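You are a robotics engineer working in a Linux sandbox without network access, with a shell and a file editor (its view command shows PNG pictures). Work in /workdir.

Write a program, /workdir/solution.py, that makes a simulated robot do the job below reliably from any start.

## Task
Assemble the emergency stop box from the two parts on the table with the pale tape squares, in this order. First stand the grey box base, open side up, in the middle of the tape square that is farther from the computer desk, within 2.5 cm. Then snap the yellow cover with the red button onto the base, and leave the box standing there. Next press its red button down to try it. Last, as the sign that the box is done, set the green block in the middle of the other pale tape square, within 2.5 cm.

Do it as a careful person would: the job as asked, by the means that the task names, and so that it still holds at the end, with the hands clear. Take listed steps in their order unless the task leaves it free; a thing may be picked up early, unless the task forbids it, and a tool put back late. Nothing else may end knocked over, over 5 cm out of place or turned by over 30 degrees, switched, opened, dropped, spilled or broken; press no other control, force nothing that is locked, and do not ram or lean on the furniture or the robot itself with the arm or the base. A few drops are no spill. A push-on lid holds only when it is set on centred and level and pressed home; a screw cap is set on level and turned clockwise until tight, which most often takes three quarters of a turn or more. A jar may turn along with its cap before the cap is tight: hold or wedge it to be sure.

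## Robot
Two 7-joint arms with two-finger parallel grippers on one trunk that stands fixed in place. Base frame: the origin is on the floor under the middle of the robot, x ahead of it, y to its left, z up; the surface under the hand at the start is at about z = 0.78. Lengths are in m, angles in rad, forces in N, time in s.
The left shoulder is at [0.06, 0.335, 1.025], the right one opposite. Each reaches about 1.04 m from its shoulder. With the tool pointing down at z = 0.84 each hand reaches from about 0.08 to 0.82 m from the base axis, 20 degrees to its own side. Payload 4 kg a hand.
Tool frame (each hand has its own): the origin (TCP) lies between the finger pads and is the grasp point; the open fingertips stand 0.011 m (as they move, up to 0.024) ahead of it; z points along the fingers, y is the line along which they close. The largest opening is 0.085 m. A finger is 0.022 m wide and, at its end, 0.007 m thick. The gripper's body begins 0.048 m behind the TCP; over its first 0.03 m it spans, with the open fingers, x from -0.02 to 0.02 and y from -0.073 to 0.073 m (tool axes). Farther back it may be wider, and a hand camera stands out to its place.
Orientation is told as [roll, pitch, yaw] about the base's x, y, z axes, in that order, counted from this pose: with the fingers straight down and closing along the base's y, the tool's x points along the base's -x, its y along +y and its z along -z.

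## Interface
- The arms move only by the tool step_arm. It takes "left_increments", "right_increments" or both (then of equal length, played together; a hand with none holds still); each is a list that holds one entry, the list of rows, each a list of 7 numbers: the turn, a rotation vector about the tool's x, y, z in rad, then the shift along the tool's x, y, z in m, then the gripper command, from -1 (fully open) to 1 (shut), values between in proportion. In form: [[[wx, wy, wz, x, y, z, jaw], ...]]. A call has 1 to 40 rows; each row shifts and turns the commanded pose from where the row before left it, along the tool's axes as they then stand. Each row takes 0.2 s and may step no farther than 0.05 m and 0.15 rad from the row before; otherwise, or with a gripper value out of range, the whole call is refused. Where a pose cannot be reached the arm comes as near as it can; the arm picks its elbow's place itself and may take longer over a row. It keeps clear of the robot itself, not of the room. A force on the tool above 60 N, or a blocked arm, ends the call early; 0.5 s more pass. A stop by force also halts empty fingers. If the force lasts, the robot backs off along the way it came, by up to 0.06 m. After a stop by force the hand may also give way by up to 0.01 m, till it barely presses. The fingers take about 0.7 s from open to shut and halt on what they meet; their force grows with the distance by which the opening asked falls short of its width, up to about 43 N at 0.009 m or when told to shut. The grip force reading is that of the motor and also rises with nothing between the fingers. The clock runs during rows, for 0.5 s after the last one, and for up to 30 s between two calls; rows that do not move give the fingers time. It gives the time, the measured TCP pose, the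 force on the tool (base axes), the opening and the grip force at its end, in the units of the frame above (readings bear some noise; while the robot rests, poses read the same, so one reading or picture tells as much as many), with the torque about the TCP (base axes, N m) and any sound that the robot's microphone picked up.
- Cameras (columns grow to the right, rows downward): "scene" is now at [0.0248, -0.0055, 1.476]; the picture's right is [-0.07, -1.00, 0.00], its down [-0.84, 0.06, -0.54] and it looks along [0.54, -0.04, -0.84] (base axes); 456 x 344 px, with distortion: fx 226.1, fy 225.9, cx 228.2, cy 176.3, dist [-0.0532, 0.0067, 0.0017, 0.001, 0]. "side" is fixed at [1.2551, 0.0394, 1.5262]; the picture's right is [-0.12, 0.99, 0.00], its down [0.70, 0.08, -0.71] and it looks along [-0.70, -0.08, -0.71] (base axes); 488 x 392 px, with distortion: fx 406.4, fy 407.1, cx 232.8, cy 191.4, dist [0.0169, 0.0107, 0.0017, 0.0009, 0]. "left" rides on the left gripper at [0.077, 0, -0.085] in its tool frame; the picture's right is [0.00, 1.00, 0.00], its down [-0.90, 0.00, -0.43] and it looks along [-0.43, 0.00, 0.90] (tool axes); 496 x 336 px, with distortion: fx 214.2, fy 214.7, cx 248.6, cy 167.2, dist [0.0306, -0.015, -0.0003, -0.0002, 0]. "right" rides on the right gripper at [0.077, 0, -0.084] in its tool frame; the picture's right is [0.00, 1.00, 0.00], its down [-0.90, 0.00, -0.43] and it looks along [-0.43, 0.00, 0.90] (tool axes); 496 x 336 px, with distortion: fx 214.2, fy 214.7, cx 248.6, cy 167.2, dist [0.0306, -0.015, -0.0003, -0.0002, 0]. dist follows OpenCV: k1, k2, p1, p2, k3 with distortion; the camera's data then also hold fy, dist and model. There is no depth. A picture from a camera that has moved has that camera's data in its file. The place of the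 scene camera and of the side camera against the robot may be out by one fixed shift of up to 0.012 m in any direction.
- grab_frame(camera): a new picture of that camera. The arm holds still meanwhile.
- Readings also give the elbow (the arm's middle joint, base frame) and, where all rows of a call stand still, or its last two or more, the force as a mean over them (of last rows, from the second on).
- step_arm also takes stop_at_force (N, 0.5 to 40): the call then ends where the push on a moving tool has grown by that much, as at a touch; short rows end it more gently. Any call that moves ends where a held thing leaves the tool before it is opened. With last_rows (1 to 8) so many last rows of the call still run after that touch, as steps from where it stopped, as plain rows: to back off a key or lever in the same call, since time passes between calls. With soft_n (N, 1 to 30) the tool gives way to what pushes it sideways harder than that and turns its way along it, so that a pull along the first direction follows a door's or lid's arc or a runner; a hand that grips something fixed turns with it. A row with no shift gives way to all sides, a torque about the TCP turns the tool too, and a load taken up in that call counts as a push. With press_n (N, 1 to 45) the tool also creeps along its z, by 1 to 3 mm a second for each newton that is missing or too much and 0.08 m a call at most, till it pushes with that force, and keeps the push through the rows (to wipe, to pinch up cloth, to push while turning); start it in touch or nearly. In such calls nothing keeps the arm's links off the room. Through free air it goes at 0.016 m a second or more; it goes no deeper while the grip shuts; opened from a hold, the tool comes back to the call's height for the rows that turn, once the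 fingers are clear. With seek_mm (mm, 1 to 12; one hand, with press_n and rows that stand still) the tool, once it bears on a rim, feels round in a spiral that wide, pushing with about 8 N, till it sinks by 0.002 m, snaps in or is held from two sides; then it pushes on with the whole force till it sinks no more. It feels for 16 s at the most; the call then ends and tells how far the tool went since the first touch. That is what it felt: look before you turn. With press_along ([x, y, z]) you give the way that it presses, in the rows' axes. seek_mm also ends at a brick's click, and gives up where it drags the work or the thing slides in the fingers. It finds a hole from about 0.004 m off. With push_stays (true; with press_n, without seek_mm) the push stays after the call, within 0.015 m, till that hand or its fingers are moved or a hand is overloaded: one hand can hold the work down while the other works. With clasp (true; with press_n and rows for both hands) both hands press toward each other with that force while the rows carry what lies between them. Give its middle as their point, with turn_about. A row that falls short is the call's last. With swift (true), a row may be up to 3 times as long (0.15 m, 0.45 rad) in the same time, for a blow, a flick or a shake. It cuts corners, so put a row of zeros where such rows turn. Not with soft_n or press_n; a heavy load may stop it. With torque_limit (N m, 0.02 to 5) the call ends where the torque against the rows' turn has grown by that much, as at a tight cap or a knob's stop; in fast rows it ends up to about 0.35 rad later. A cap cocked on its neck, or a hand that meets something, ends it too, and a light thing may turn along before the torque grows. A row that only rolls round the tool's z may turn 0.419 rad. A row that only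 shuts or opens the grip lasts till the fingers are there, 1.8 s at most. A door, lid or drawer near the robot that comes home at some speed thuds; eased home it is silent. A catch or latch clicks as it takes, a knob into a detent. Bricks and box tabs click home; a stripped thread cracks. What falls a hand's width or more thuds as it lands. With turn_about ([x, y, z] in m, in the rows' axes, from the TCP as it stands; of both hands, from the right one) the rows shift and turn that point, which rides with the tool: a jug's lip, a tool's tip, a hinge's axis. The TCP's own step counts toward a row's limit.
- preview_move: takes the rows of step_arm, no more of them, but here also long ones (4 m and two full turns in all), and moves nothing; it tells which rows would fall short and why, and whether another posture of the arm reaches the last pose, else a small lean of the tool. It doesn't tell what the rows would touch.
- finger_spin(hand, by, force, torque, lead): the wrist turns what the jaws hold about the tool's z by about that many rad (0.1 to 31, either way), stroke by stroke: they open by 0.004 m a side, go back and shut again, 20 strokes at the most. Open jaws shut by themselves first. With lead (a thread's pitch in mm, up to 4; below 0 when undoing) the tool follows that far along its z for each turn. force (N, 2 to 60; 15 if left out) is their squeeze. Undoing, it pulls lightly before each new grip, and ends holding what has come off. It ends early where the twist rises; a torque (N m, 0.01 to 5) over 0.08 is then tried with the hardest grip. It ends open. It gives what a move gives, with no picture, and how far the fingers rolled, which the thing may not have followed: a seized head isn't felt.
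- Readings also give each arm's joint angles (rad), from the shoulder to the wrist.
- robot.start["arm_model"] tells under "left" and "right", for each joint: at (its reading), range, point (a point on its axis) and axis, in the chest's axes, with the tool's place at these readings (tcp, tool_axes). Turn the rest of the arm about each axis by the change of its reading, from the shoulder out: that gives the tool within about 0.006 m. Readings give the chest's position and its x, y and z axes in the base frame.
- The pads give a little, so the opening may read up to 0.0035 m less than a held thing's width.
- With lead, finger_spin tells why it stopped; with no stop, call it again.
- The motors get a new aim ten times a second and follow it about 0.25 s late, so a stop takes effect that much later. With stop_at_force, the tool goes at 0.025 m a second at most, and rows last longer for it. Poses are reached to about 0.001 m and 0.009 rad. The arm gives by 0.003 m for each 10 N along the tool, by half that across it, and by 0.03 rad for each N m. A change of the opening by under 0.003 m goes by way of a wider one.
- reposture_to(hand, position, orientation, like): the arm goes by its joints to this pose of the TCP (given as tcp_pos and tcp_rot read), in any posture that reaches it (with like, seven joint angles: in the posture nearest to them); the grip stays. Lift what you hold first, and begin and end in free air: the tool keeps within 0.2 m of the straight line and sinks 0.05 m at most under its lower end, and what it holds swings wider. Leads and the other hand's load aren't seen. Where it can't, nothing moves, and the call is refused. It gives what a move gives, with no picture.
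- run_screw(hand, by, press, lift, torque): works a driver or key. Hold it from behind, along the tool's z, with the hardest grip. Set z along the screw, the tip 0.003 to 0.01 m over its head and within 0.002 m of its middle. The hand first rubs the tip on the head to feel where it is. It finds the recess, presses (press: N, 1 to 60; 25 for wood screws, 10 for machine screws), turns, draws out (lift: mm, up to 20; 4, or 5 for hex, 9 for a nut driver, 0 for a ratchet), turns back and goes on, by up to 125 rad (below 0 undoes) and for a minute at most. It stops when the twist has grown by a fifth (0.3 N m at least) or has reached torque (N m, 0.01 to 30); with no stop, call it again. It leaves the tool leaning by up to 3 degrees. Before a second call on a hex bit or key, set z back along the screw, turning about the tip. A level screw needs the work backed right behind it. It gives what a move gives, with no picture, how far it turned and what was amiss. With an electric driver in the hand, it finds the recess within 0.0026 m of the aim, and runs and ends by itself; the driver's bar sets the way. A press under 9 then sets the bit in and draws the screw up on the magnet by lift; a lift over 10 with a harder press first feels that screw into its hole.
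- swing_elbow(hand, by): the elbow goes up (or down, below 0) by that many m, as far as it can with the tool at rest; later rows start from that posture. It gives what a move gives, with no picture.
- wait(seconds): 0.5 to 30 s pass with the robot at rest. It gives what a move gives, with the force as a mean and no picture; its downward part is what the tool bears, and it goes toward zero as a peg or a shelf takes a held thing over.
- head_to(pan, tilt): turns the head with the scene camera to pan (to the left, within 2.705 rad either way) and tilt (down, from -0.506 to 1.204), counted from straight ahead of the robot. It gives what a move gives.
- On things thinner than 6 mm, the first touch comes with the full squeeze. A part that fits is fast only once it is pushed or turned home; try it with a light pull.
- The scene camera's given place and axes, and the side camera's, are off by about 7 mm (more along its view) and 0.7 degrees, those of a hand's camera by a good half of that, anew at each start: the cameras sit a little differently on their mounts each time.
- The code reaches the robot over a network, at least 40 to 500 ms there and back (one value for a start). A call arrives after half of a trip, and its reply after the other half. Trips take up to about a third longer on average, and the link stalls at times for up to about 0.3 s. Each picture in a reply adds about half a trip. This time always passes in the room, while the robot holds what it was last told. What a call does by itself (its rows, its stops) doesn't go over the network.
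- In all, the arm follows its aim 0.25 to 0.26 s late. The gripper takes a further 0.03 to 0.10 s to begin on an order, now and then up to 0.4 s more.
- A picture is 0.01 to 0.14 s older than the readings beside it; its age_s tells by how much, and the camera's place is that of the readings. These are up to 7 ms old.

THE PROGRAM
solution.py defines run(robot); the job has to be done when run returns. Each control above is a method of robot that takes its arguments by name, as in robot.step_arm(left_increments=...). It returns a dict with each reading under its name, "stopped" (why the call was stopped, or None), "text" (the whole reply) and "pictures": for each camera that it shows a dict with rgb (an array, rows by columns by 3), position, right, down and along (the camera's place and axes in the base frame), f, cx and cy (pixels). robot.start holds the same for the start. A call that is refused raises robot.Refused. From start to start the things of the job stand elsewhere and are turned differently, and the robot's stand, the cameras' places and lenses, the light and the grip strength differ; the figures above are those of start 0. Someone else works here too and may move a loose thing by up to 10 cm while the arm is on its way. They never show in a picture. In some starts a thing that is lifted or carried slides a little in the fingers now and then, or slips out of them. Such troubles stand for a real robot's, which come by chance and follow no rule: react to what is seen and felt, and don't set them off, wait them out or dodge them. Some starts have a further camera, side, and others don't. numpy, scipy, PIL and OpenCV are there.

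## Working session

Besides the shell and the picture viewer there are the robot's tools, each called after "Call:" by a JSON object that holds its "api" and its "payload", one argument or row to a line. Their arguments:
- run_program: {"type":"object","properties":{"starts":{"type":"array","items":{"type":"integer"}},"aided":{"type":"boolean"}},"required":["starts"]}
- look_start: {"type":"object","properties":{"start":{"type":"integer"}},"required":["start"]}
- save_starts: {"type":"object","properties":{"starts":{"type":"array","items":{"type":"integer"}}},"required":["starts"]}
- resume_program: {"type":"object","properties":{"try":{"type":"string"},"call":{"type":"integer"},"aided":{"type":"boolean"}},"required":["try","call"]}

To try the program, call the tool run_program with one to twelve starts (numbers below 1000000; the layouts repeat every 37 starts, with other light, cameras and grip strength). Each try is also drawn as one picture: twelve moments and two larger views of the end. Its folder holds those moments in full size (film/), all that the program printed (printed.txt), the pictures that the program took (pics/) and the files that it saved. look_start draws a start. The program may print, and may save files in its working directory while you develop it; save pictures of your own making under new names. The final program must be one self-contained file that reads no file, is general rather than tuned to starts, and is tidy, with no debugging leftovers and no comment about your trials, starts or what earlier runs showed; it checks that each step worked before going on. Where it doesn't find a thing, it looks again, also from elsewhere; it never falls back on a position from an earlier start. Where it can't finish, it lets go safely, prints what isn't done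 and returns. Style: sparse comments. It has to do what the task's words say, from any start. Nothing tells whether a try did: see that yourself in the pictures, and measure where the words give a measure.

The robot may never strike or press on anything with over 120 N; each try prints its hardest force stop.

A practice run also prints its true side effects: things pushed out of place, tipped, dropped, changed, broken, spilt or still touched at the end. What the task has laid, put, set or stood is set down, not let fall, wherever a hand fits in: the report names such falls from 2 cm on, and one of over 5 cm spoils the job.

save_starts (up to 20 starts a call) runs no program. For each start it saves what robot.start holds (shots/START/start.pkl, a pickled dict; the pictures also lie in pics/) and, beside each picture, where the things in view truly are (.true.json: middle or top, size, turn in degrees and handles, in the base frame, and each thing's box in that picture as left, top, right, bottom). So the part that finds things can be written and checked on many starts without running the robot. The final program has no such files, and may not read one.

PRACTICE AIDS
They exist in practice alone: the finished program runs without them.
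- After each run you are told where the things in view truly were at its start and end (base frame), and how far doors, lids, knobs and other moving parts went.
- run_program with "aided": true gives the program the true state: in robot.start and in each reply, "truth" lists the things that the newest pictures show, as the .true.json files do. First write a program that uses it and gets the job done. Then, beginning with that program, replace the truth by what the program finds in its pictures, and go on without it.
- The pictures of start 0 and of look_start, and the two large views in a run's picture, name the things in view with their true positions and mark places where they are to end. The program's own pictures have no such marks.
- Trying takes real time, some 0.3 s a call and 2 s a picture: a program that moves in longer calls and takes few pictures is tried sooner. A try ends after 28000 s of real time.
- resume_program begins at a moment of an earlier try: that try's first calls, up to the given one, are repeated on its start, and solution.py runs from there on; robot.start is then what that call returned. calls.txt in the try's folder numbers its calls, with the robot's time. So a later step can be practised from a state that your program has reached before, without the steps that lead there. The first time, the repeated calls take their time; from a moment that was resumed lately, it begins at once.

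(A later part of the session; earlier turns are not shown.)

Call:
{"api": "run_program", "payload": {
  "starts": [252,224,258,370,371,372,373,374,375,376,377,378]
}}

```text
start 252: the program ran to its end; ended at 248 s after 171 calls; force stops 0; side effects: none; picture: runs/022_start252/film.png
truly, at the start (base frame, m): switch box base middle [0.708, 0.068, 0.802], turned 53.0 degrees; near tape square top [0.831, -0.163, 0.78], turned 0.0 degrees; red stop button middle [0.67, -0.22, 0.845], slid to 0.0 (shut 0.0, open 0.004); green wooden block middle [0.861, 0.087, 0.797], turned -66.0 degrees; far tape square top [0.668, 0.145, 0.78], turned 0.0 degrees; switch box cover middle [0.67, -0.22, 0.803], turned 0.0 degrees; contact actuator middle [0.708, 0.068, 0.808], slid to -0.0 (shut 0.0, open 0.004)
truly, at the end (base frame, m): switch box base middle [0.828, -0.159, 0.802], turned 68.0 degrees; near tape square top [0.831, -0.163, 0.78], turned 0.0 degrees; red stop button middle [0.828, -0.159, 0.859], slid to 0.0045 (shut 0.0, open 0.004); green wooden block middle [0.668, 0.147, 0.797], turned -45.0 degrees; far tape square top [0.668, 0.145, 0.78], turned 0.0 degrees; orange wooden block middle [0.627, -0.556, 0.802], turned -7.0 degrees; yellow wooden block middle [0.625, -0.626, 0.802], turned 4.0 degrees; white wooden block middle [0.691, -0.554, 0.802], turned 5.0 degrees; block tray middle [0.705, -0.59, 0.793], turned 0.0 degrees
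truly, parts that move: red stop button slides from 0 (shut) to 4 (open) mm: 0 at the start, 0 to 4.5 on the way, 4.5 at the end; contact actuator slides from 0 (shut) to 4 (open) mm: -0 at the start, -0 to 3.5 on the way, 3.4 at the end; pendant enabling bar slides from 0 (shut) to 2 (open) mm: -0 at the start, -0 to -0 on the way, -0 at the end
The job is done.

start 224: the program ran to its end; ended at 245 s after 171 calls; force stops 0; side effects: none; picture: runs/022_start224/film.png
truly, at the start (base frame, m): switch box base middle [0.606, 0.092, 0.802], turned 40.0 degrees; near tape square top [0.831, -0.113, 0.78], turned 0.0 degrees; red stop button middle [0.67, -0.17, 0.845], slid to 0.0 (shut 0.0, open 0.004); green wooden block middle [0.83, 0.214, 0.797], turned 140.0 degrees; far tape square top [0.668, 0.195, 0.78], turned 0.0 degrees; contact actuator middle [0.606, 0.092, 0.808], slid to -0.0 (shut 0.0, open 0.004); switch box cover middle [0.67, -0.17, 0.803], turned 0.0 degrees
truly, at the end (base frame, m): switch box base middle [0.831, -0.107, 0.802], turned 75.0 degrees; near tape square top [0.831, -0.113, 0.78], turned 0.0 degrees; red stop button middle [0.831, -0.107, 0.859], slid to 0.0044 (shut 0.0, open 0.004); green wooden block middle [0.667, 0.197, 0.797], turned 135.0 degrees; far tape square top [0.668, 0.195, 0.78], turned 0.0 degrees; orange wooden block middle [0.627, -0.506, 0.802], turned -7.0 degrees; yellow wooden block middle [0.625, -0.576, 0.802], turned 4.0 degrees; white wooden block middle [0.691, -0.504, 0.802], turned 5.0 degrees; block tray middle [0.705, -0.54, 0.793], turned 0.0 degrees
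truly, parts that move: red stop button slides from 0 (shut) to 4 (open) mm: 0 at the start, 0 to 4.5 on the way, 4.4 at the end; contact actuator slides from 0 (shut) to 4 (open) mm: -0 at the start, -0 to 3.5 on the way, 3.4 at the end
The job is done.

start 258: the program ran to its end; ended at 290 s after 205 calls; force stops 0; side effects: none; picture: runs/022_start258/film.png
truly, at the start (base frame, m): switch box base middle [0.718, 0.04, 0.802], turned -128.0 degrees; near tape square top [0.831, -0.163, 0.78], turned 0.0 degrees; red stop button middle [0.67, -0.22, 0.845], slid to 0.0 (shut 0.0, open 0.004); green wooden block middle [0.926, 0.066, 0.797], turned 15.0 degrees; far tape square top [0.668, 0.145, 0.78], turned 0.0 degrees; contact actuator middle [0.718, 0.04, 0.808], slid to -0.0 (shut 0.0, open 0.004); switch box cover middle [0.67, -0.22, 0.803], turned 0.0 degrees
truly, at the end (base frame, m): switch box base middle [0.831, -0.159, 0.802], turned -113.0 degrees; near tape square top [0.831, -0.163, 0.78], turned 0.0 degrees; red stop button middle [0.831, -0.159, 0.859], slid to 0.0045 (shut 0.0, open 0.004); green wooden block middle [0.666, 0.148, 0.797], turned 0.0 degrees; far tape square top [0.668, 0.145, 0.78], turned 0.0 degrees; orange wooden block middle [0.627, -0.556, 0.802], turned -7.0 degrees; yellow wooden block middle [0.625, -0.626, 0.802], turned 4.0 degrees; white wooden block middle [0.691, -0.554, 0.802], turned 5.0 degrees; block tray middle [0.705, -0.59, 0.793], turned 0.0 degrees
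truly, parts that move: red stop button slides from 0 (shut) to 4 (open) mm: 0 at the start, 0 to 4.5 on the way, 4.5 at the end; contact actuator slides from 0 (shut) to 4 (open) mm: -0 at the start, -0 to 3.5 on the way, 3.4 at the end; pendant enabling bar slides from 0 (shut) to 2 (open) mm: -0 at the start, -0 to -0 on the way, -0 at the end; pendant speed key slides from 0 (shut) to 2 (open) mm: -0 at the start, -0 to -0 on the way, -0 at the end; pendant store key slides from 0 (shut) to 2 (open) mm: -0 at the start, -0 to -0 on the way, -0 at the end
Trying again: the cover has slid in the fingers
The job is done.

start 370: the program ran to its end; ended at 305 s after 212 calls; force stops 0; side effects: target sheet was pushed out of place; picture: runs/022_start370/film.png
truly, at the start (base frame, m): switch box base middle [0.518, -0.04, 0.802], turned -148.0 degrees; near tape square top [0.731, -0.213, 0.78], turned 0.0 degrees; red stop button middle [0.57, -0.27, 0.845], slid to 0.0 (shut 0.0, open 0.004); green wooden block middle [0.899, 0.188, 0.797], turned -136.0 degrees; far tape square top [0.568, 0.095, 0.78], turned 0.0 degrees; switch box cover middle [0.57, -0.27, 0.803], turned 0.0 degrees; contact actuator middle [0.518, -0.04, 0.808], slid to -0.0 (shut 0.0, open 0.004); orange wooden block middle [0.527, -0.606, 0.802], turned -7.0 degrees; white wooden block middle [0.591, -0.604, 0.802], turned 5.0 degrees
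truly, at the end (base frame, m): switch box base middle [0.729, -0.209, 0.802], turned -113.0 degrees; near tape square top [0.731, -0.213, 0.78], turned 0.0 degrees; red stop button middle [0.729, -0.209, 0.859], slid to 0.0045 (shut 0.0, open 0.004); green wooden block middle [0.57, 0.095, 0.797], turned 168.0 degrees; far tape square top [0.568, 0.095, 0.78], turned 0.0 degrees; orange wooden block middle [0.527, -0.606, 0.802], turned -7.0 degrees; white wooden block middle [0.591, -0.604, 0.802], turned 5.0 degrees; yellow wooden block middle [0.525, -0.676, 0.802], turned 4.0 degrees; block tray middle [0.605, -0.64, 0.793], turned 0.0 degrees; yellow wooden block middle [0.76, -0.515, 0.797], turned 22.0 degrees; switch box cover middle [0.729, -0.209, 0.822], turned 67.0 degrees
truly, parts that move: red stop button slides from 0 (shut) to 4 (open) mm: 0 at the start, 0 to 4.5 on the way, 4.5 at the end; contact actuator slides from 0 (shut) to 4 (open) mm: -0 at the start, -0 to 3.5 on the way, 3.4 at the end; pendant enabling bar slides from 0 (shut) to 2 (open) mm: -0 at the start, -0 to -0 on the way, -0 at the end; pendant store key slides from 0 (shut) to 2 (open) mm: -0 at the start, -0 to -0 on the way, -0 at the end; pendant speed key slides from 0 (shut) to 2 (open) mm: -0 at the start, -0 to -0 on the way, -0 at the end; pendant home key slides from 0 (shut) to 2 (open) mm: -0 at the start, -0 to -0 on the way, -0 at the end; pendant run key slides from 0 (shut) to 2 (open) mm: -0 at the start, -0 to -0 on the way, -0 at the end; pendant clear key slides from 0 (shut) to 2 (open) mm: -0 at the start, -0 to -0 on the way, -0 at the end
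Trying again: the base is not between the fingers
Trying again: the cover has slid in the fingers
The job is done.

start 371: the program ran to its end; ended at 433 s after 301 calls; force stops 0; side effects: target sheet was pushed out of place; picture: runs/022_start371/film.png
truly, at the start (base frame, m): switch box base middle [0.626, -0.081, 0.802], turned 74.0 degrees; near tape square top [0.731, -0.213, 0.78], turned 0.0 degrees; red stop button middle [0.57, -0.27, 0.845], slid to 0.0 (shut 0.0, open 0.004); green wooden block middle [0.884, 0.136, 0.797], turned -9.0 degrees; far tape square top [0.568, 0.095, 0.78], turned 0.0 degrees; switch box cover middle [0.57, -0.27, 0.803], turned 0.0 degrees; contact actuator middle [0.626, -0.081, 0.808], slid to -0.0 (shut 0.0, open 0.004); orange wooden block middle [0.527, -0.606, 0.802], turned -7.0 degrees
truly, at the end (base frame, m): switch box base middle [0.733, -0.208, 0.802], turned 68.0 degrees; near tape square top [0.731, -0.213, 0.78], turned 0.0 degrees; red stop button middle [0.733, -0.208, 0.859], slid to 0.0045 (shut 0.0, open 0.004); green wooden block middle [0.568, 0.096, 0.797], turned -60.0 degrees; far tape square top [0.568, 0.095, 0.78], turned 0.0 degrees; orange wooden block middle [0.527, -0.606, 0.802], turned -7.0 degrees; white wooden block middle [0.591, -0.604, 0.802], turned 5.0 degrees; yellow wooden block middle [0.525, -0.676, 0.802], turned 4.0 degrees; block tray middle [0.605, -0.64, 0.793], turned 0.0 degrees; yellow wooden block middle [0.76, -0.515, 0.797], turned 22.0 degrees; switch box cover middle [0.733, -0.208, 0.822], turned 68.0 degrees
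truly, parts that move: red stop button slides from 0 (shut) to 4 (open) mm: 0 at the start, 0 to 4.5 on the way, 4.5 at the end; contact actuator slides from 0 (shut) to 4 (open) mm: -0 at the start, -0 to 3.5 on the way, 3.4 at the end; pendant enabling bar slides from 0 (shut) to 2 (open) mm: -0 at the start, -0 to -0 on the way, -0 at the end; pendant store key slides from 0 (shut) to 2 (open) mm: -0 at the start, -0 to -0 on the way, -0 at the end; pendant speed key slides from 0 (shut) to 2 (open) mm: -0 at the start, -0 to -0 on the way, -0 at the end
Trying again: the base is not between the fingers
Trying again: the cover has slid in the fingers
Trying again: the cover is not held as it should be
The job is done.

start 372: the program ran to its end; ended at 247 s after 171 calls; force stops 0; side effects: none; picture: runs/022_start372/film.png
truly, at the start (base frame, m): switch box base middle [0.606, 0.092, 0.802], turned 40.0 degrees; near tape square top [0.831, -0.113, 0.78], turned 0.0 degrees; red stop button middle [0.67, -0.17, 0.845], slid to 0.0 (shut 0.0, open 0.004); green wooden block middle [0.83, 0.214, 0.797], turned 140.0 degrees; far tape square top [0.668, 0.195, 0.78], turned 0.0 degrees; switch box cover middle [0.67, -0.17, 0.803], turned 0.0 degrees; contact actuator middle [0.606, 0.092, 0.808], slid to -0.0 (shut 0.0, open 0.004)
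truly, at the end (base frame, m): switch box base middle [0.827, -0.11, 0.802], turned 75.0 degrees; near tape square top [0.831, -0.113, 0.78], turned 0.0 degrees; red stop button middle [0.827, -0.11, 0.859], slid to 0.0045 (shut 0.0, open 0.004); green wooden block middle [0.67, 0.196, 0.797], turned 135.0 degrees; far tape square top [0.668, 0.195, 0.78], turned 0.0 degrees; orange wooden block middle [0.627, -0.506, 0.802], turned -7.0 degrees; yellow wooden block middle [0.625, -0.576, 0.802], turned 4.0 degrees; white wooden block middle [0.691, -0.504, 0.802], turned 5.0 degrees; block tray middle [0.705, -0.54, 0.793], turned 0.0 degrees
truly, parts that move: red stop button slides from 0 (shut) to 4 (open) mm: 0 at the start, 0 to 4.5 on the way, 4.5 at the end; contact actuator slides from 0 (shut) to 4 (open) mm: -0 at the start, -0 to 3.5 on the way, 3.4 at the end; pendant enabling bar slides from 0 (shut) to 2 (open) mm: -0 at the start, -0 to -0 on the way, -0 at the end
The job is done.

start 373: the program ran to its end; ended at 269 s after 175 calls; force stops 0; side effects: none; picture: runs/022_start373/film.png
truly, at the start (base frame, m): switch box base middle [0.802, 0.268, 0.802], turned 13.0 degrees; near tape square top [0.831, -0.113, 0.78], turned 0.0 degrees; red stop button middle [0.67, -0.17, 0.845], slid to 0.0 (shut 0.0, open 0.004); green wooden block middle [0.958, 0.238, 0.797], turned -60.0 degrees; far tape square top [0.668, 0.195, 0.78], turned 0.0 degrees; switch box cover middle [0.67, -0.17, 0.803], turned 0.0 degrees
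truly, at the end (base frame, m): switch box base middle [0.831, -0.11, 0.802], turned 68.0 degrees; near tape square top [0.831, -0.113, 0.78], turned 0.0 degrees; red stop button middle [0.831, -0.11, 0.859], slid to 0.0045 (shut 0.0, open 0.004); green wooden block middle [0.668, 0.197, 0.797], turned -91.0 degrees; far tape square top [0.668, 0.195, 0.78], turned 0.0 degrees; orange wooden block middle [0.627, -0.506, 0.802], turned -7.0 degrees; yellow wooden block middle [0.625, -0.576, 0.802], turned 4.0 degrees; white wooden block middle [0.691, -0.504, 0.802], turned 5.0 degrees; block tray middle [0.705, -0.54, 0.793], turned 0.0 degrees
truly, parts that move: red stop button slides from 0 (shut) to 4 (open) mm: 0 at the start, 0 to 4.5 on the way, 4.5 at the end; contact actuator slides from 0 (shut) to 4 (open) mm: -0 at the start, -0 to 3.5 on the way, 3.4 at the end; pendant store key slides from 0 (shut) to 2 (open) mm: -0 at the start, -0 to -0 on the way, -0 at the end; pendant speed key slides from 0 (shut) to 2 (open) mm: -0 at the start, -0 to -0 on the way, -0 at the end
The job is done.

start 374: the program ran to its end; ended at 323 s after 175 calls; force stops 0; side effects: none; picture: runs/022_start374/film.png
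truly, at the start (base frame, m): switch box base middle [0.558, 0.293, 0.802], turned -97.0 degrees; near tape square top [0.781, -0.063, 0.78], turned 0.0 degrees; red stop button middle [0.62, -0.12, 0.845], slid to 0.0 (shut 0.0, open 0.004); green wooden block middle [0.753, 0.193, 0.797], turned 21.0 degrees; far tape square top [0.618, 0.245, 0.78], turned 0.0 degrees; contact actuator middle [0.558, 0.293, 0.808], slid to -0.0 (shut 0.0, open 0.004); switch box cover middle [0.62, -0.12, 0.803], turned 0.0 degrees; blue wooden block middle [0.879, 0.229, 0.937], turned -1.0 degrees; red wooden block middle [0.879, 0.229, 0.902], turned -6.0 degrees
truly, at the end (base frame, m): switch box base middle [0.781, -0.061, 0.802], turned -90.0 degrees; near tape square top [0.781, -0.063, 0.78], turned 0.0 degrees; red stop button middle [0.781, -0.061, 0.859], slid to 0.0045 (shut 0.0, open 0.004); green wooden block middle [0.622, 0.248, 0.797], turned 30.0 degrees; far tape square top [0.618, 0.245, 0.78], turned 0.0 degrees; orange wooden block middle [0.577, -0.456, 0.802], turned -7.0 degrees; yellow wooden block middle [0.575, -0.526, 0.802], turned 4.0 degrees; white wooden block middle [0.641, -0.454, 0.802], turned 5.0 degrees; block tray middle [0.655, -0.49, 0.793], turned 0.0 degrees; yellow wooden block middle [0.81, -0.365, 0.797], turned 22.0 degrees; blue wooden block middle [0.815, -0.535, 0.797], turned 40.0 degrees
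truly, parts that move: red stop button slides from 0 (shut) to 4 (open) mm: 0 at the start, 0 to 4.5 on the way, 4.5 at the end; contact actuator slides from 0 (shut) to 4 (open) mm: -0 at the start, -0 to -0 on the way, -0 at the end; pendant enabling bar slides from 0 (shut) to 2 (open) mm: -0 at the start, -0 to -0 on the way, -0 at the end
The job is done.

start 375: the program ran to its end; ended at 272 s after 170 calls; force stops 0; side effects: none; picture: runs/022_start375/film.png
truly, at the start (base frame, m): switch box base middle [0.695, 0.053, 0.802], turned -162.0 degrees; near tape square top [0.831, -0.113, 0.78], turned 0.0 degrees; red stop button middle [0.67, -0.17, 0.845], slid to 0.0 (shut 0.0, open 0.004); green wooden block middle [0.875, 0.271, 0.797], turned -26.0 degrees; far tape square top [0.668, 0.195, 0.78], turned 0.0 degrees; switch box cover middle [0.67, -0.17, 0.803], turned 0.0 degrees
truly, at the end (base frame, m): switch box base middle [0.831, -0.11, 0.802], turned -105.0 degrees; near tape square top [0.831, -0.113, 0.78], turned 0.0 degrees; red stop button middle [0.831, -0.11, 0.859], slid to 0.0044 (shut 0.0, open 0.004); green wooden block middle [0.669, 0.196, 0.797], turned -45.0 degrees; far tape square top [0.668, 0.195, 0.78], turned 0.0 degrees; orange wooden block middle [0.627, -0.506, 0.802], turned -7.0 degrees; yellow wooden block middle [0.625, -0.576, 0.802], turned 4.0 degrees; white wooden block middle [0.691, -0.504, 0.802], turned 5.0 degrees; block tray middle [0.705, -0.54, 0.793], turned 0.0 degrees
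truly, parts that move: red stop button slides from 0 (shut) to 4 (open) mm: 0 at the start, 0 to 4.5 on the way, 4.4 at the end; contact actuator slides from 0 (shut) to 4 (open) mm: -0 at the start, -0 to 3.5 on the way, 3.4 at the end
The job is done.

start 376: the program ran to its end; ended at 279 s after 202 calls; force stops 0; side effects: none; picture: runs/022_start376/film.png
truly, at the start (base frame, m): switch box base middle [0.722, 0.126, 0.802], turned -141.0 degrees; near tape square top [0.831, -0.113, 0.78], turned 0.0 degrees; red stop button middle [0.67, -0.17, 0.845], slid to 0.0 (shut 0.0, open 0.004); green wooden block middle [0.768, 0.015, 0.797], turned -128.0 degrees; far tape square top [0.668, 0.195, 0.78], turned 0.0 degrees; switch box cover middle [0.67, -0.17, 0.803], turned 0.0 degrees; contact actuator middle [0.722, 0.126, 0.808], slid to -0.0 (shut 0.0, open 0.004)
truly, at the end (base frame, m): switch box base middle [0.827, -0.114, 0.802], turned -112.0 degrees; near tape square top [0.831, -0.113, 0.78], turned 0.0 degrees; red stop button middle [0.827, -0.114, 0.859], slid to 0.0045 (shut 0.0, open 0.004); green wooden block middle [0.671, 0.197, 0.797], turned -135.0 degrees; far tape square top [0.668, 0.195, 0.78], turned 0.0 degrees; orange wooden block middle [0.627, -0.506, 0.802], turned -7.0 degrees; yellow wooden block middle [0.625, -0.576, 0.802], turned 4.0 degrees; white wooden block middle [0.691, -0.504, 0.802], turned 5.0 degrees; block tray middle [0.705, -0.54, 0.793], turned 0.0 degrees
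truly, parts that move: red stop button slides from 0 (shut) to 4 (open) mm: 0 at the start, 0 to 4.5 on the way, 4.5 at the end; contact actuator slides from 0 (shut) to 4 (open) mm: -0 at the start, -0 to 3.5 on the way, 3.4 at the end
Trying again: the cover has slid in the fingers
The job is done.

start 377: the program ran to its end; ended at 243 s after 174 calls; force stops 0; side effects: none; picture: runs/022_start377/film.png
truly, at the start (base frame, m): switch box base middle [0.617, 0.162, 0.802], turned -122.0 degrees; near tape square top [0.781, -0.063, 0.78], turned 0.0 degrees; red stop button middle [0.62, -0.12, 0.845], slid to 0.0 (shut 0.0, open 0.004); green wooden block middle [0.876, 0.338, 0.797], turned 26.0 degrees; far tape square top [0.618, 0.245, 0.78], turned 0.0 degrees; contact actuator middle [0.617, 0.162, 0.808], slid to -0.0 (shut 0.0, open 0.004); switch box cover middle [0.62, -0.12, 0.803], turned 0.0 degrees
truly, at the end (base frame, m): switch box base middle [0.778, -0.06, 0.802], turned -135.0 degrees; near tape square top [0.781, -0.063, 0.78], turned 0.0 degrees; red stop button middle [0.778, -0.06, 0.859], slid to 0.0044 (shut 0.0, open 0.004); green wooden block middle [0.619, 0.246, 0.797], turned 31.0 degrees; far tape square top [0.618, 0.245, 0.78], turned 0.0 degrees; orange wooden block middle [0.577, -0.456, 0.802], turned -7.0 degrees; yellow wooden block middle [0.575, -0.526, 0.802], turned 4.0 degrees; white wooden block middle [0.641, -0.454, 0.802], turned 5.0 degrees; block tray middle [0.655, -0.49, 0.793], turned 0.0 degrees; yellow wooden block middle [0.81, -0.365, 0.797], turned 22.0 degrees; blue wooden block middle [0.815, -0.535, 0.797], turned 40.0 degrees
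truly, parts that move: red stop button slides from 0 (shut) to 4 (open) mm: 0 at the start, 0 to 4.5 on the way, 4.4 at the end; contact actuator slides from 0 (shut) to 4 (open) mm: -0 at the start, -0 to -0 on the way, -0 at the end; pendant enabling bar slides from 0 (shut) to 2 (open) mm: -0 at the start, -0 to -0 on the way, -0 at the end
The job is done.

start 378: the program ran to its end; ended at 267 s after 171 calls; force stops 0; side effects: none; picture: runs/022_start378/film.png
truly, at the start (base frame, m): switch box base middle [0.73, 0.063, 0.802], turned 163.0 degrees; near tape square top [0.781, -0.163, 0.78], turned 0.0 degrees; red stop button middle [0.62, -0.22, 0.845], slid to 0.0 (shut 0.0, open 0.004); green wooden block middle [0.851, 0.221, 0.797], turned -17.0 degrees; far tape square top [0.618, 0.145, 0.78], turned 0.0 degrees; switch box cover middle [0.62, -0.22, 0.803], turned 0.0 degrees
truly, at the end (base frame, m): switch box base middle [0.778, -0.159, 0.802], turned 120.0 degrees; near tape square top [0.781, -0.163, 0.78], turned 0.0 degrees; red stop button middle [0.778, -0.159, 0.859], slid to 0.0045 (shut 0.0, open 0.004); green wooden block middle [0.619, 0.149, 0.797], turned 15.0 degrees; far tape square top [0.618, 0.145, 0.78], turned 0.0 degrees; orange wooden block middle [0.577, -0.556, 0.802], turned -7.0 degrees; white wooden block middle [0.641, -0.554, 0.802], turned 5.0 degrees; yellow wooden block middle [0.575, -0.626, 0.802], turned 4.0 degrees; block tray middle [0.655, -0.59, 0.793], turned 0.0 degrees; yellow wooden block middle [0.81, -0.465, 0.797], turned 22.0 degrees
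truly, parts that move: red stop button slides from 0 (shut) to 4 (open) mm: 0 at the start, 0 to 4.5 on the way, 4.5 at the end; contact actuator slides from 0 (shut) to 4 (open) mm: -0 at the start, -0 to 3.5 on the way, 3.4 at the end
The job is done.
```

View /workdir/runs/022_start370/film.png

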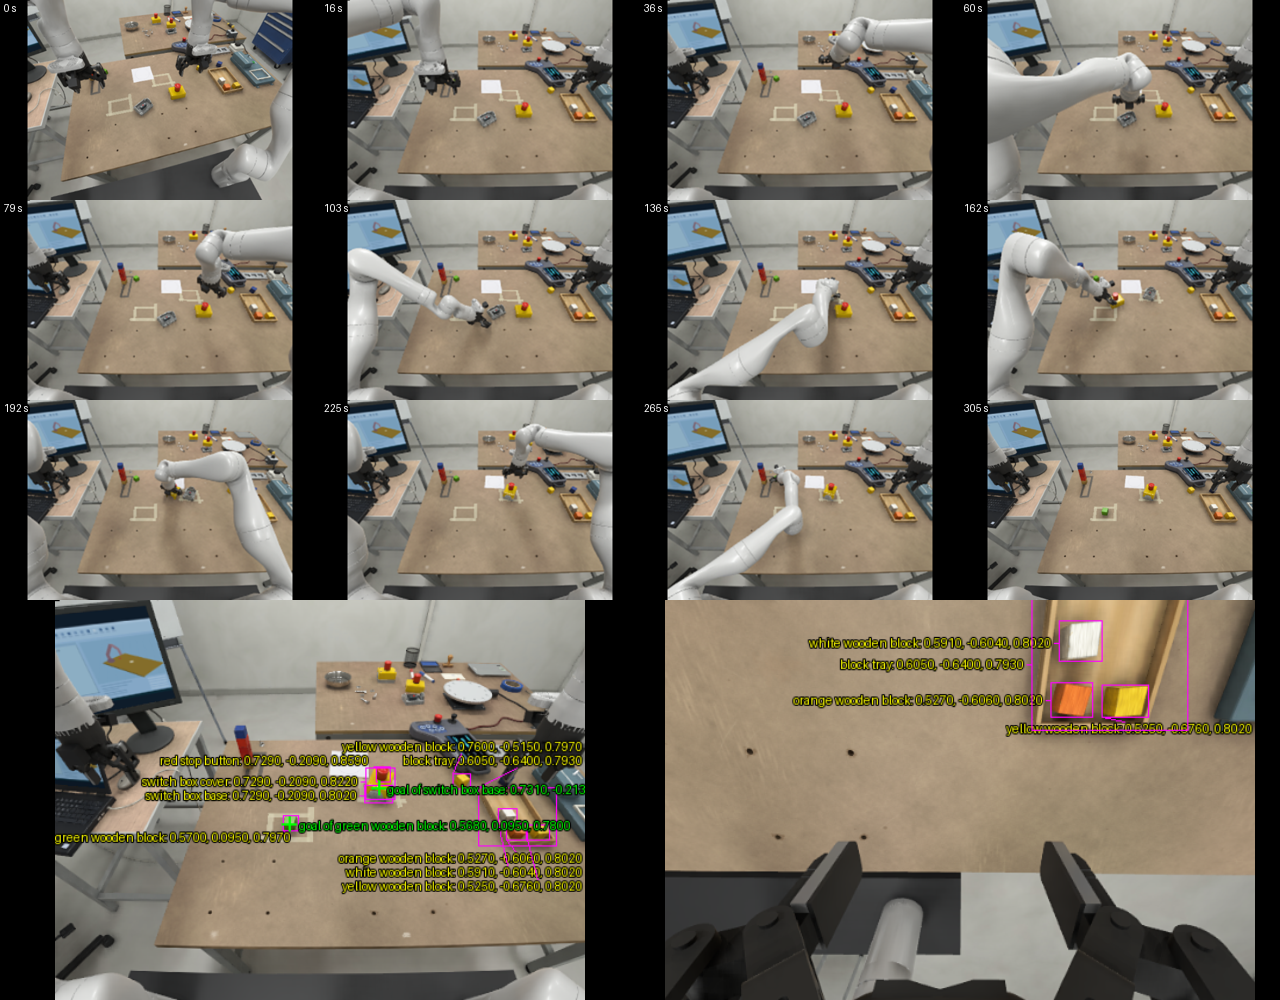

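```bash
cd /workdir; cat > dev/sheet.py <<'E'
import sys,glob,cv2,numpy as np
d=sys.argv[1];a,b=int(sys.argv[2]),int(sys.argv[3])
fs=[f for f in sorted(glob.glob(f'/workdir/runs/{d}/pics/*.png')) if 'scene' not in f and 'side' not in f][a:b]
ims=[]
for f in fs:
    i=cv2.resize(cv2.imread(f),(300,203));cv2.putText(i,f.split('/')[-1][:-4],(3,14),0,0.5,(0,255,255),1);ims.append(i)
while len(ims)%4: ims.append(0*ims[0])
cv2.imwrite('/workdir/dev/m1.png',np.vstack([np.hstack(ims[i:i+4]) for i in range(0,len(ims),4)]))
E
python3 dev/sheet.py 022_start370 10 26
```

```text
(no output)
```

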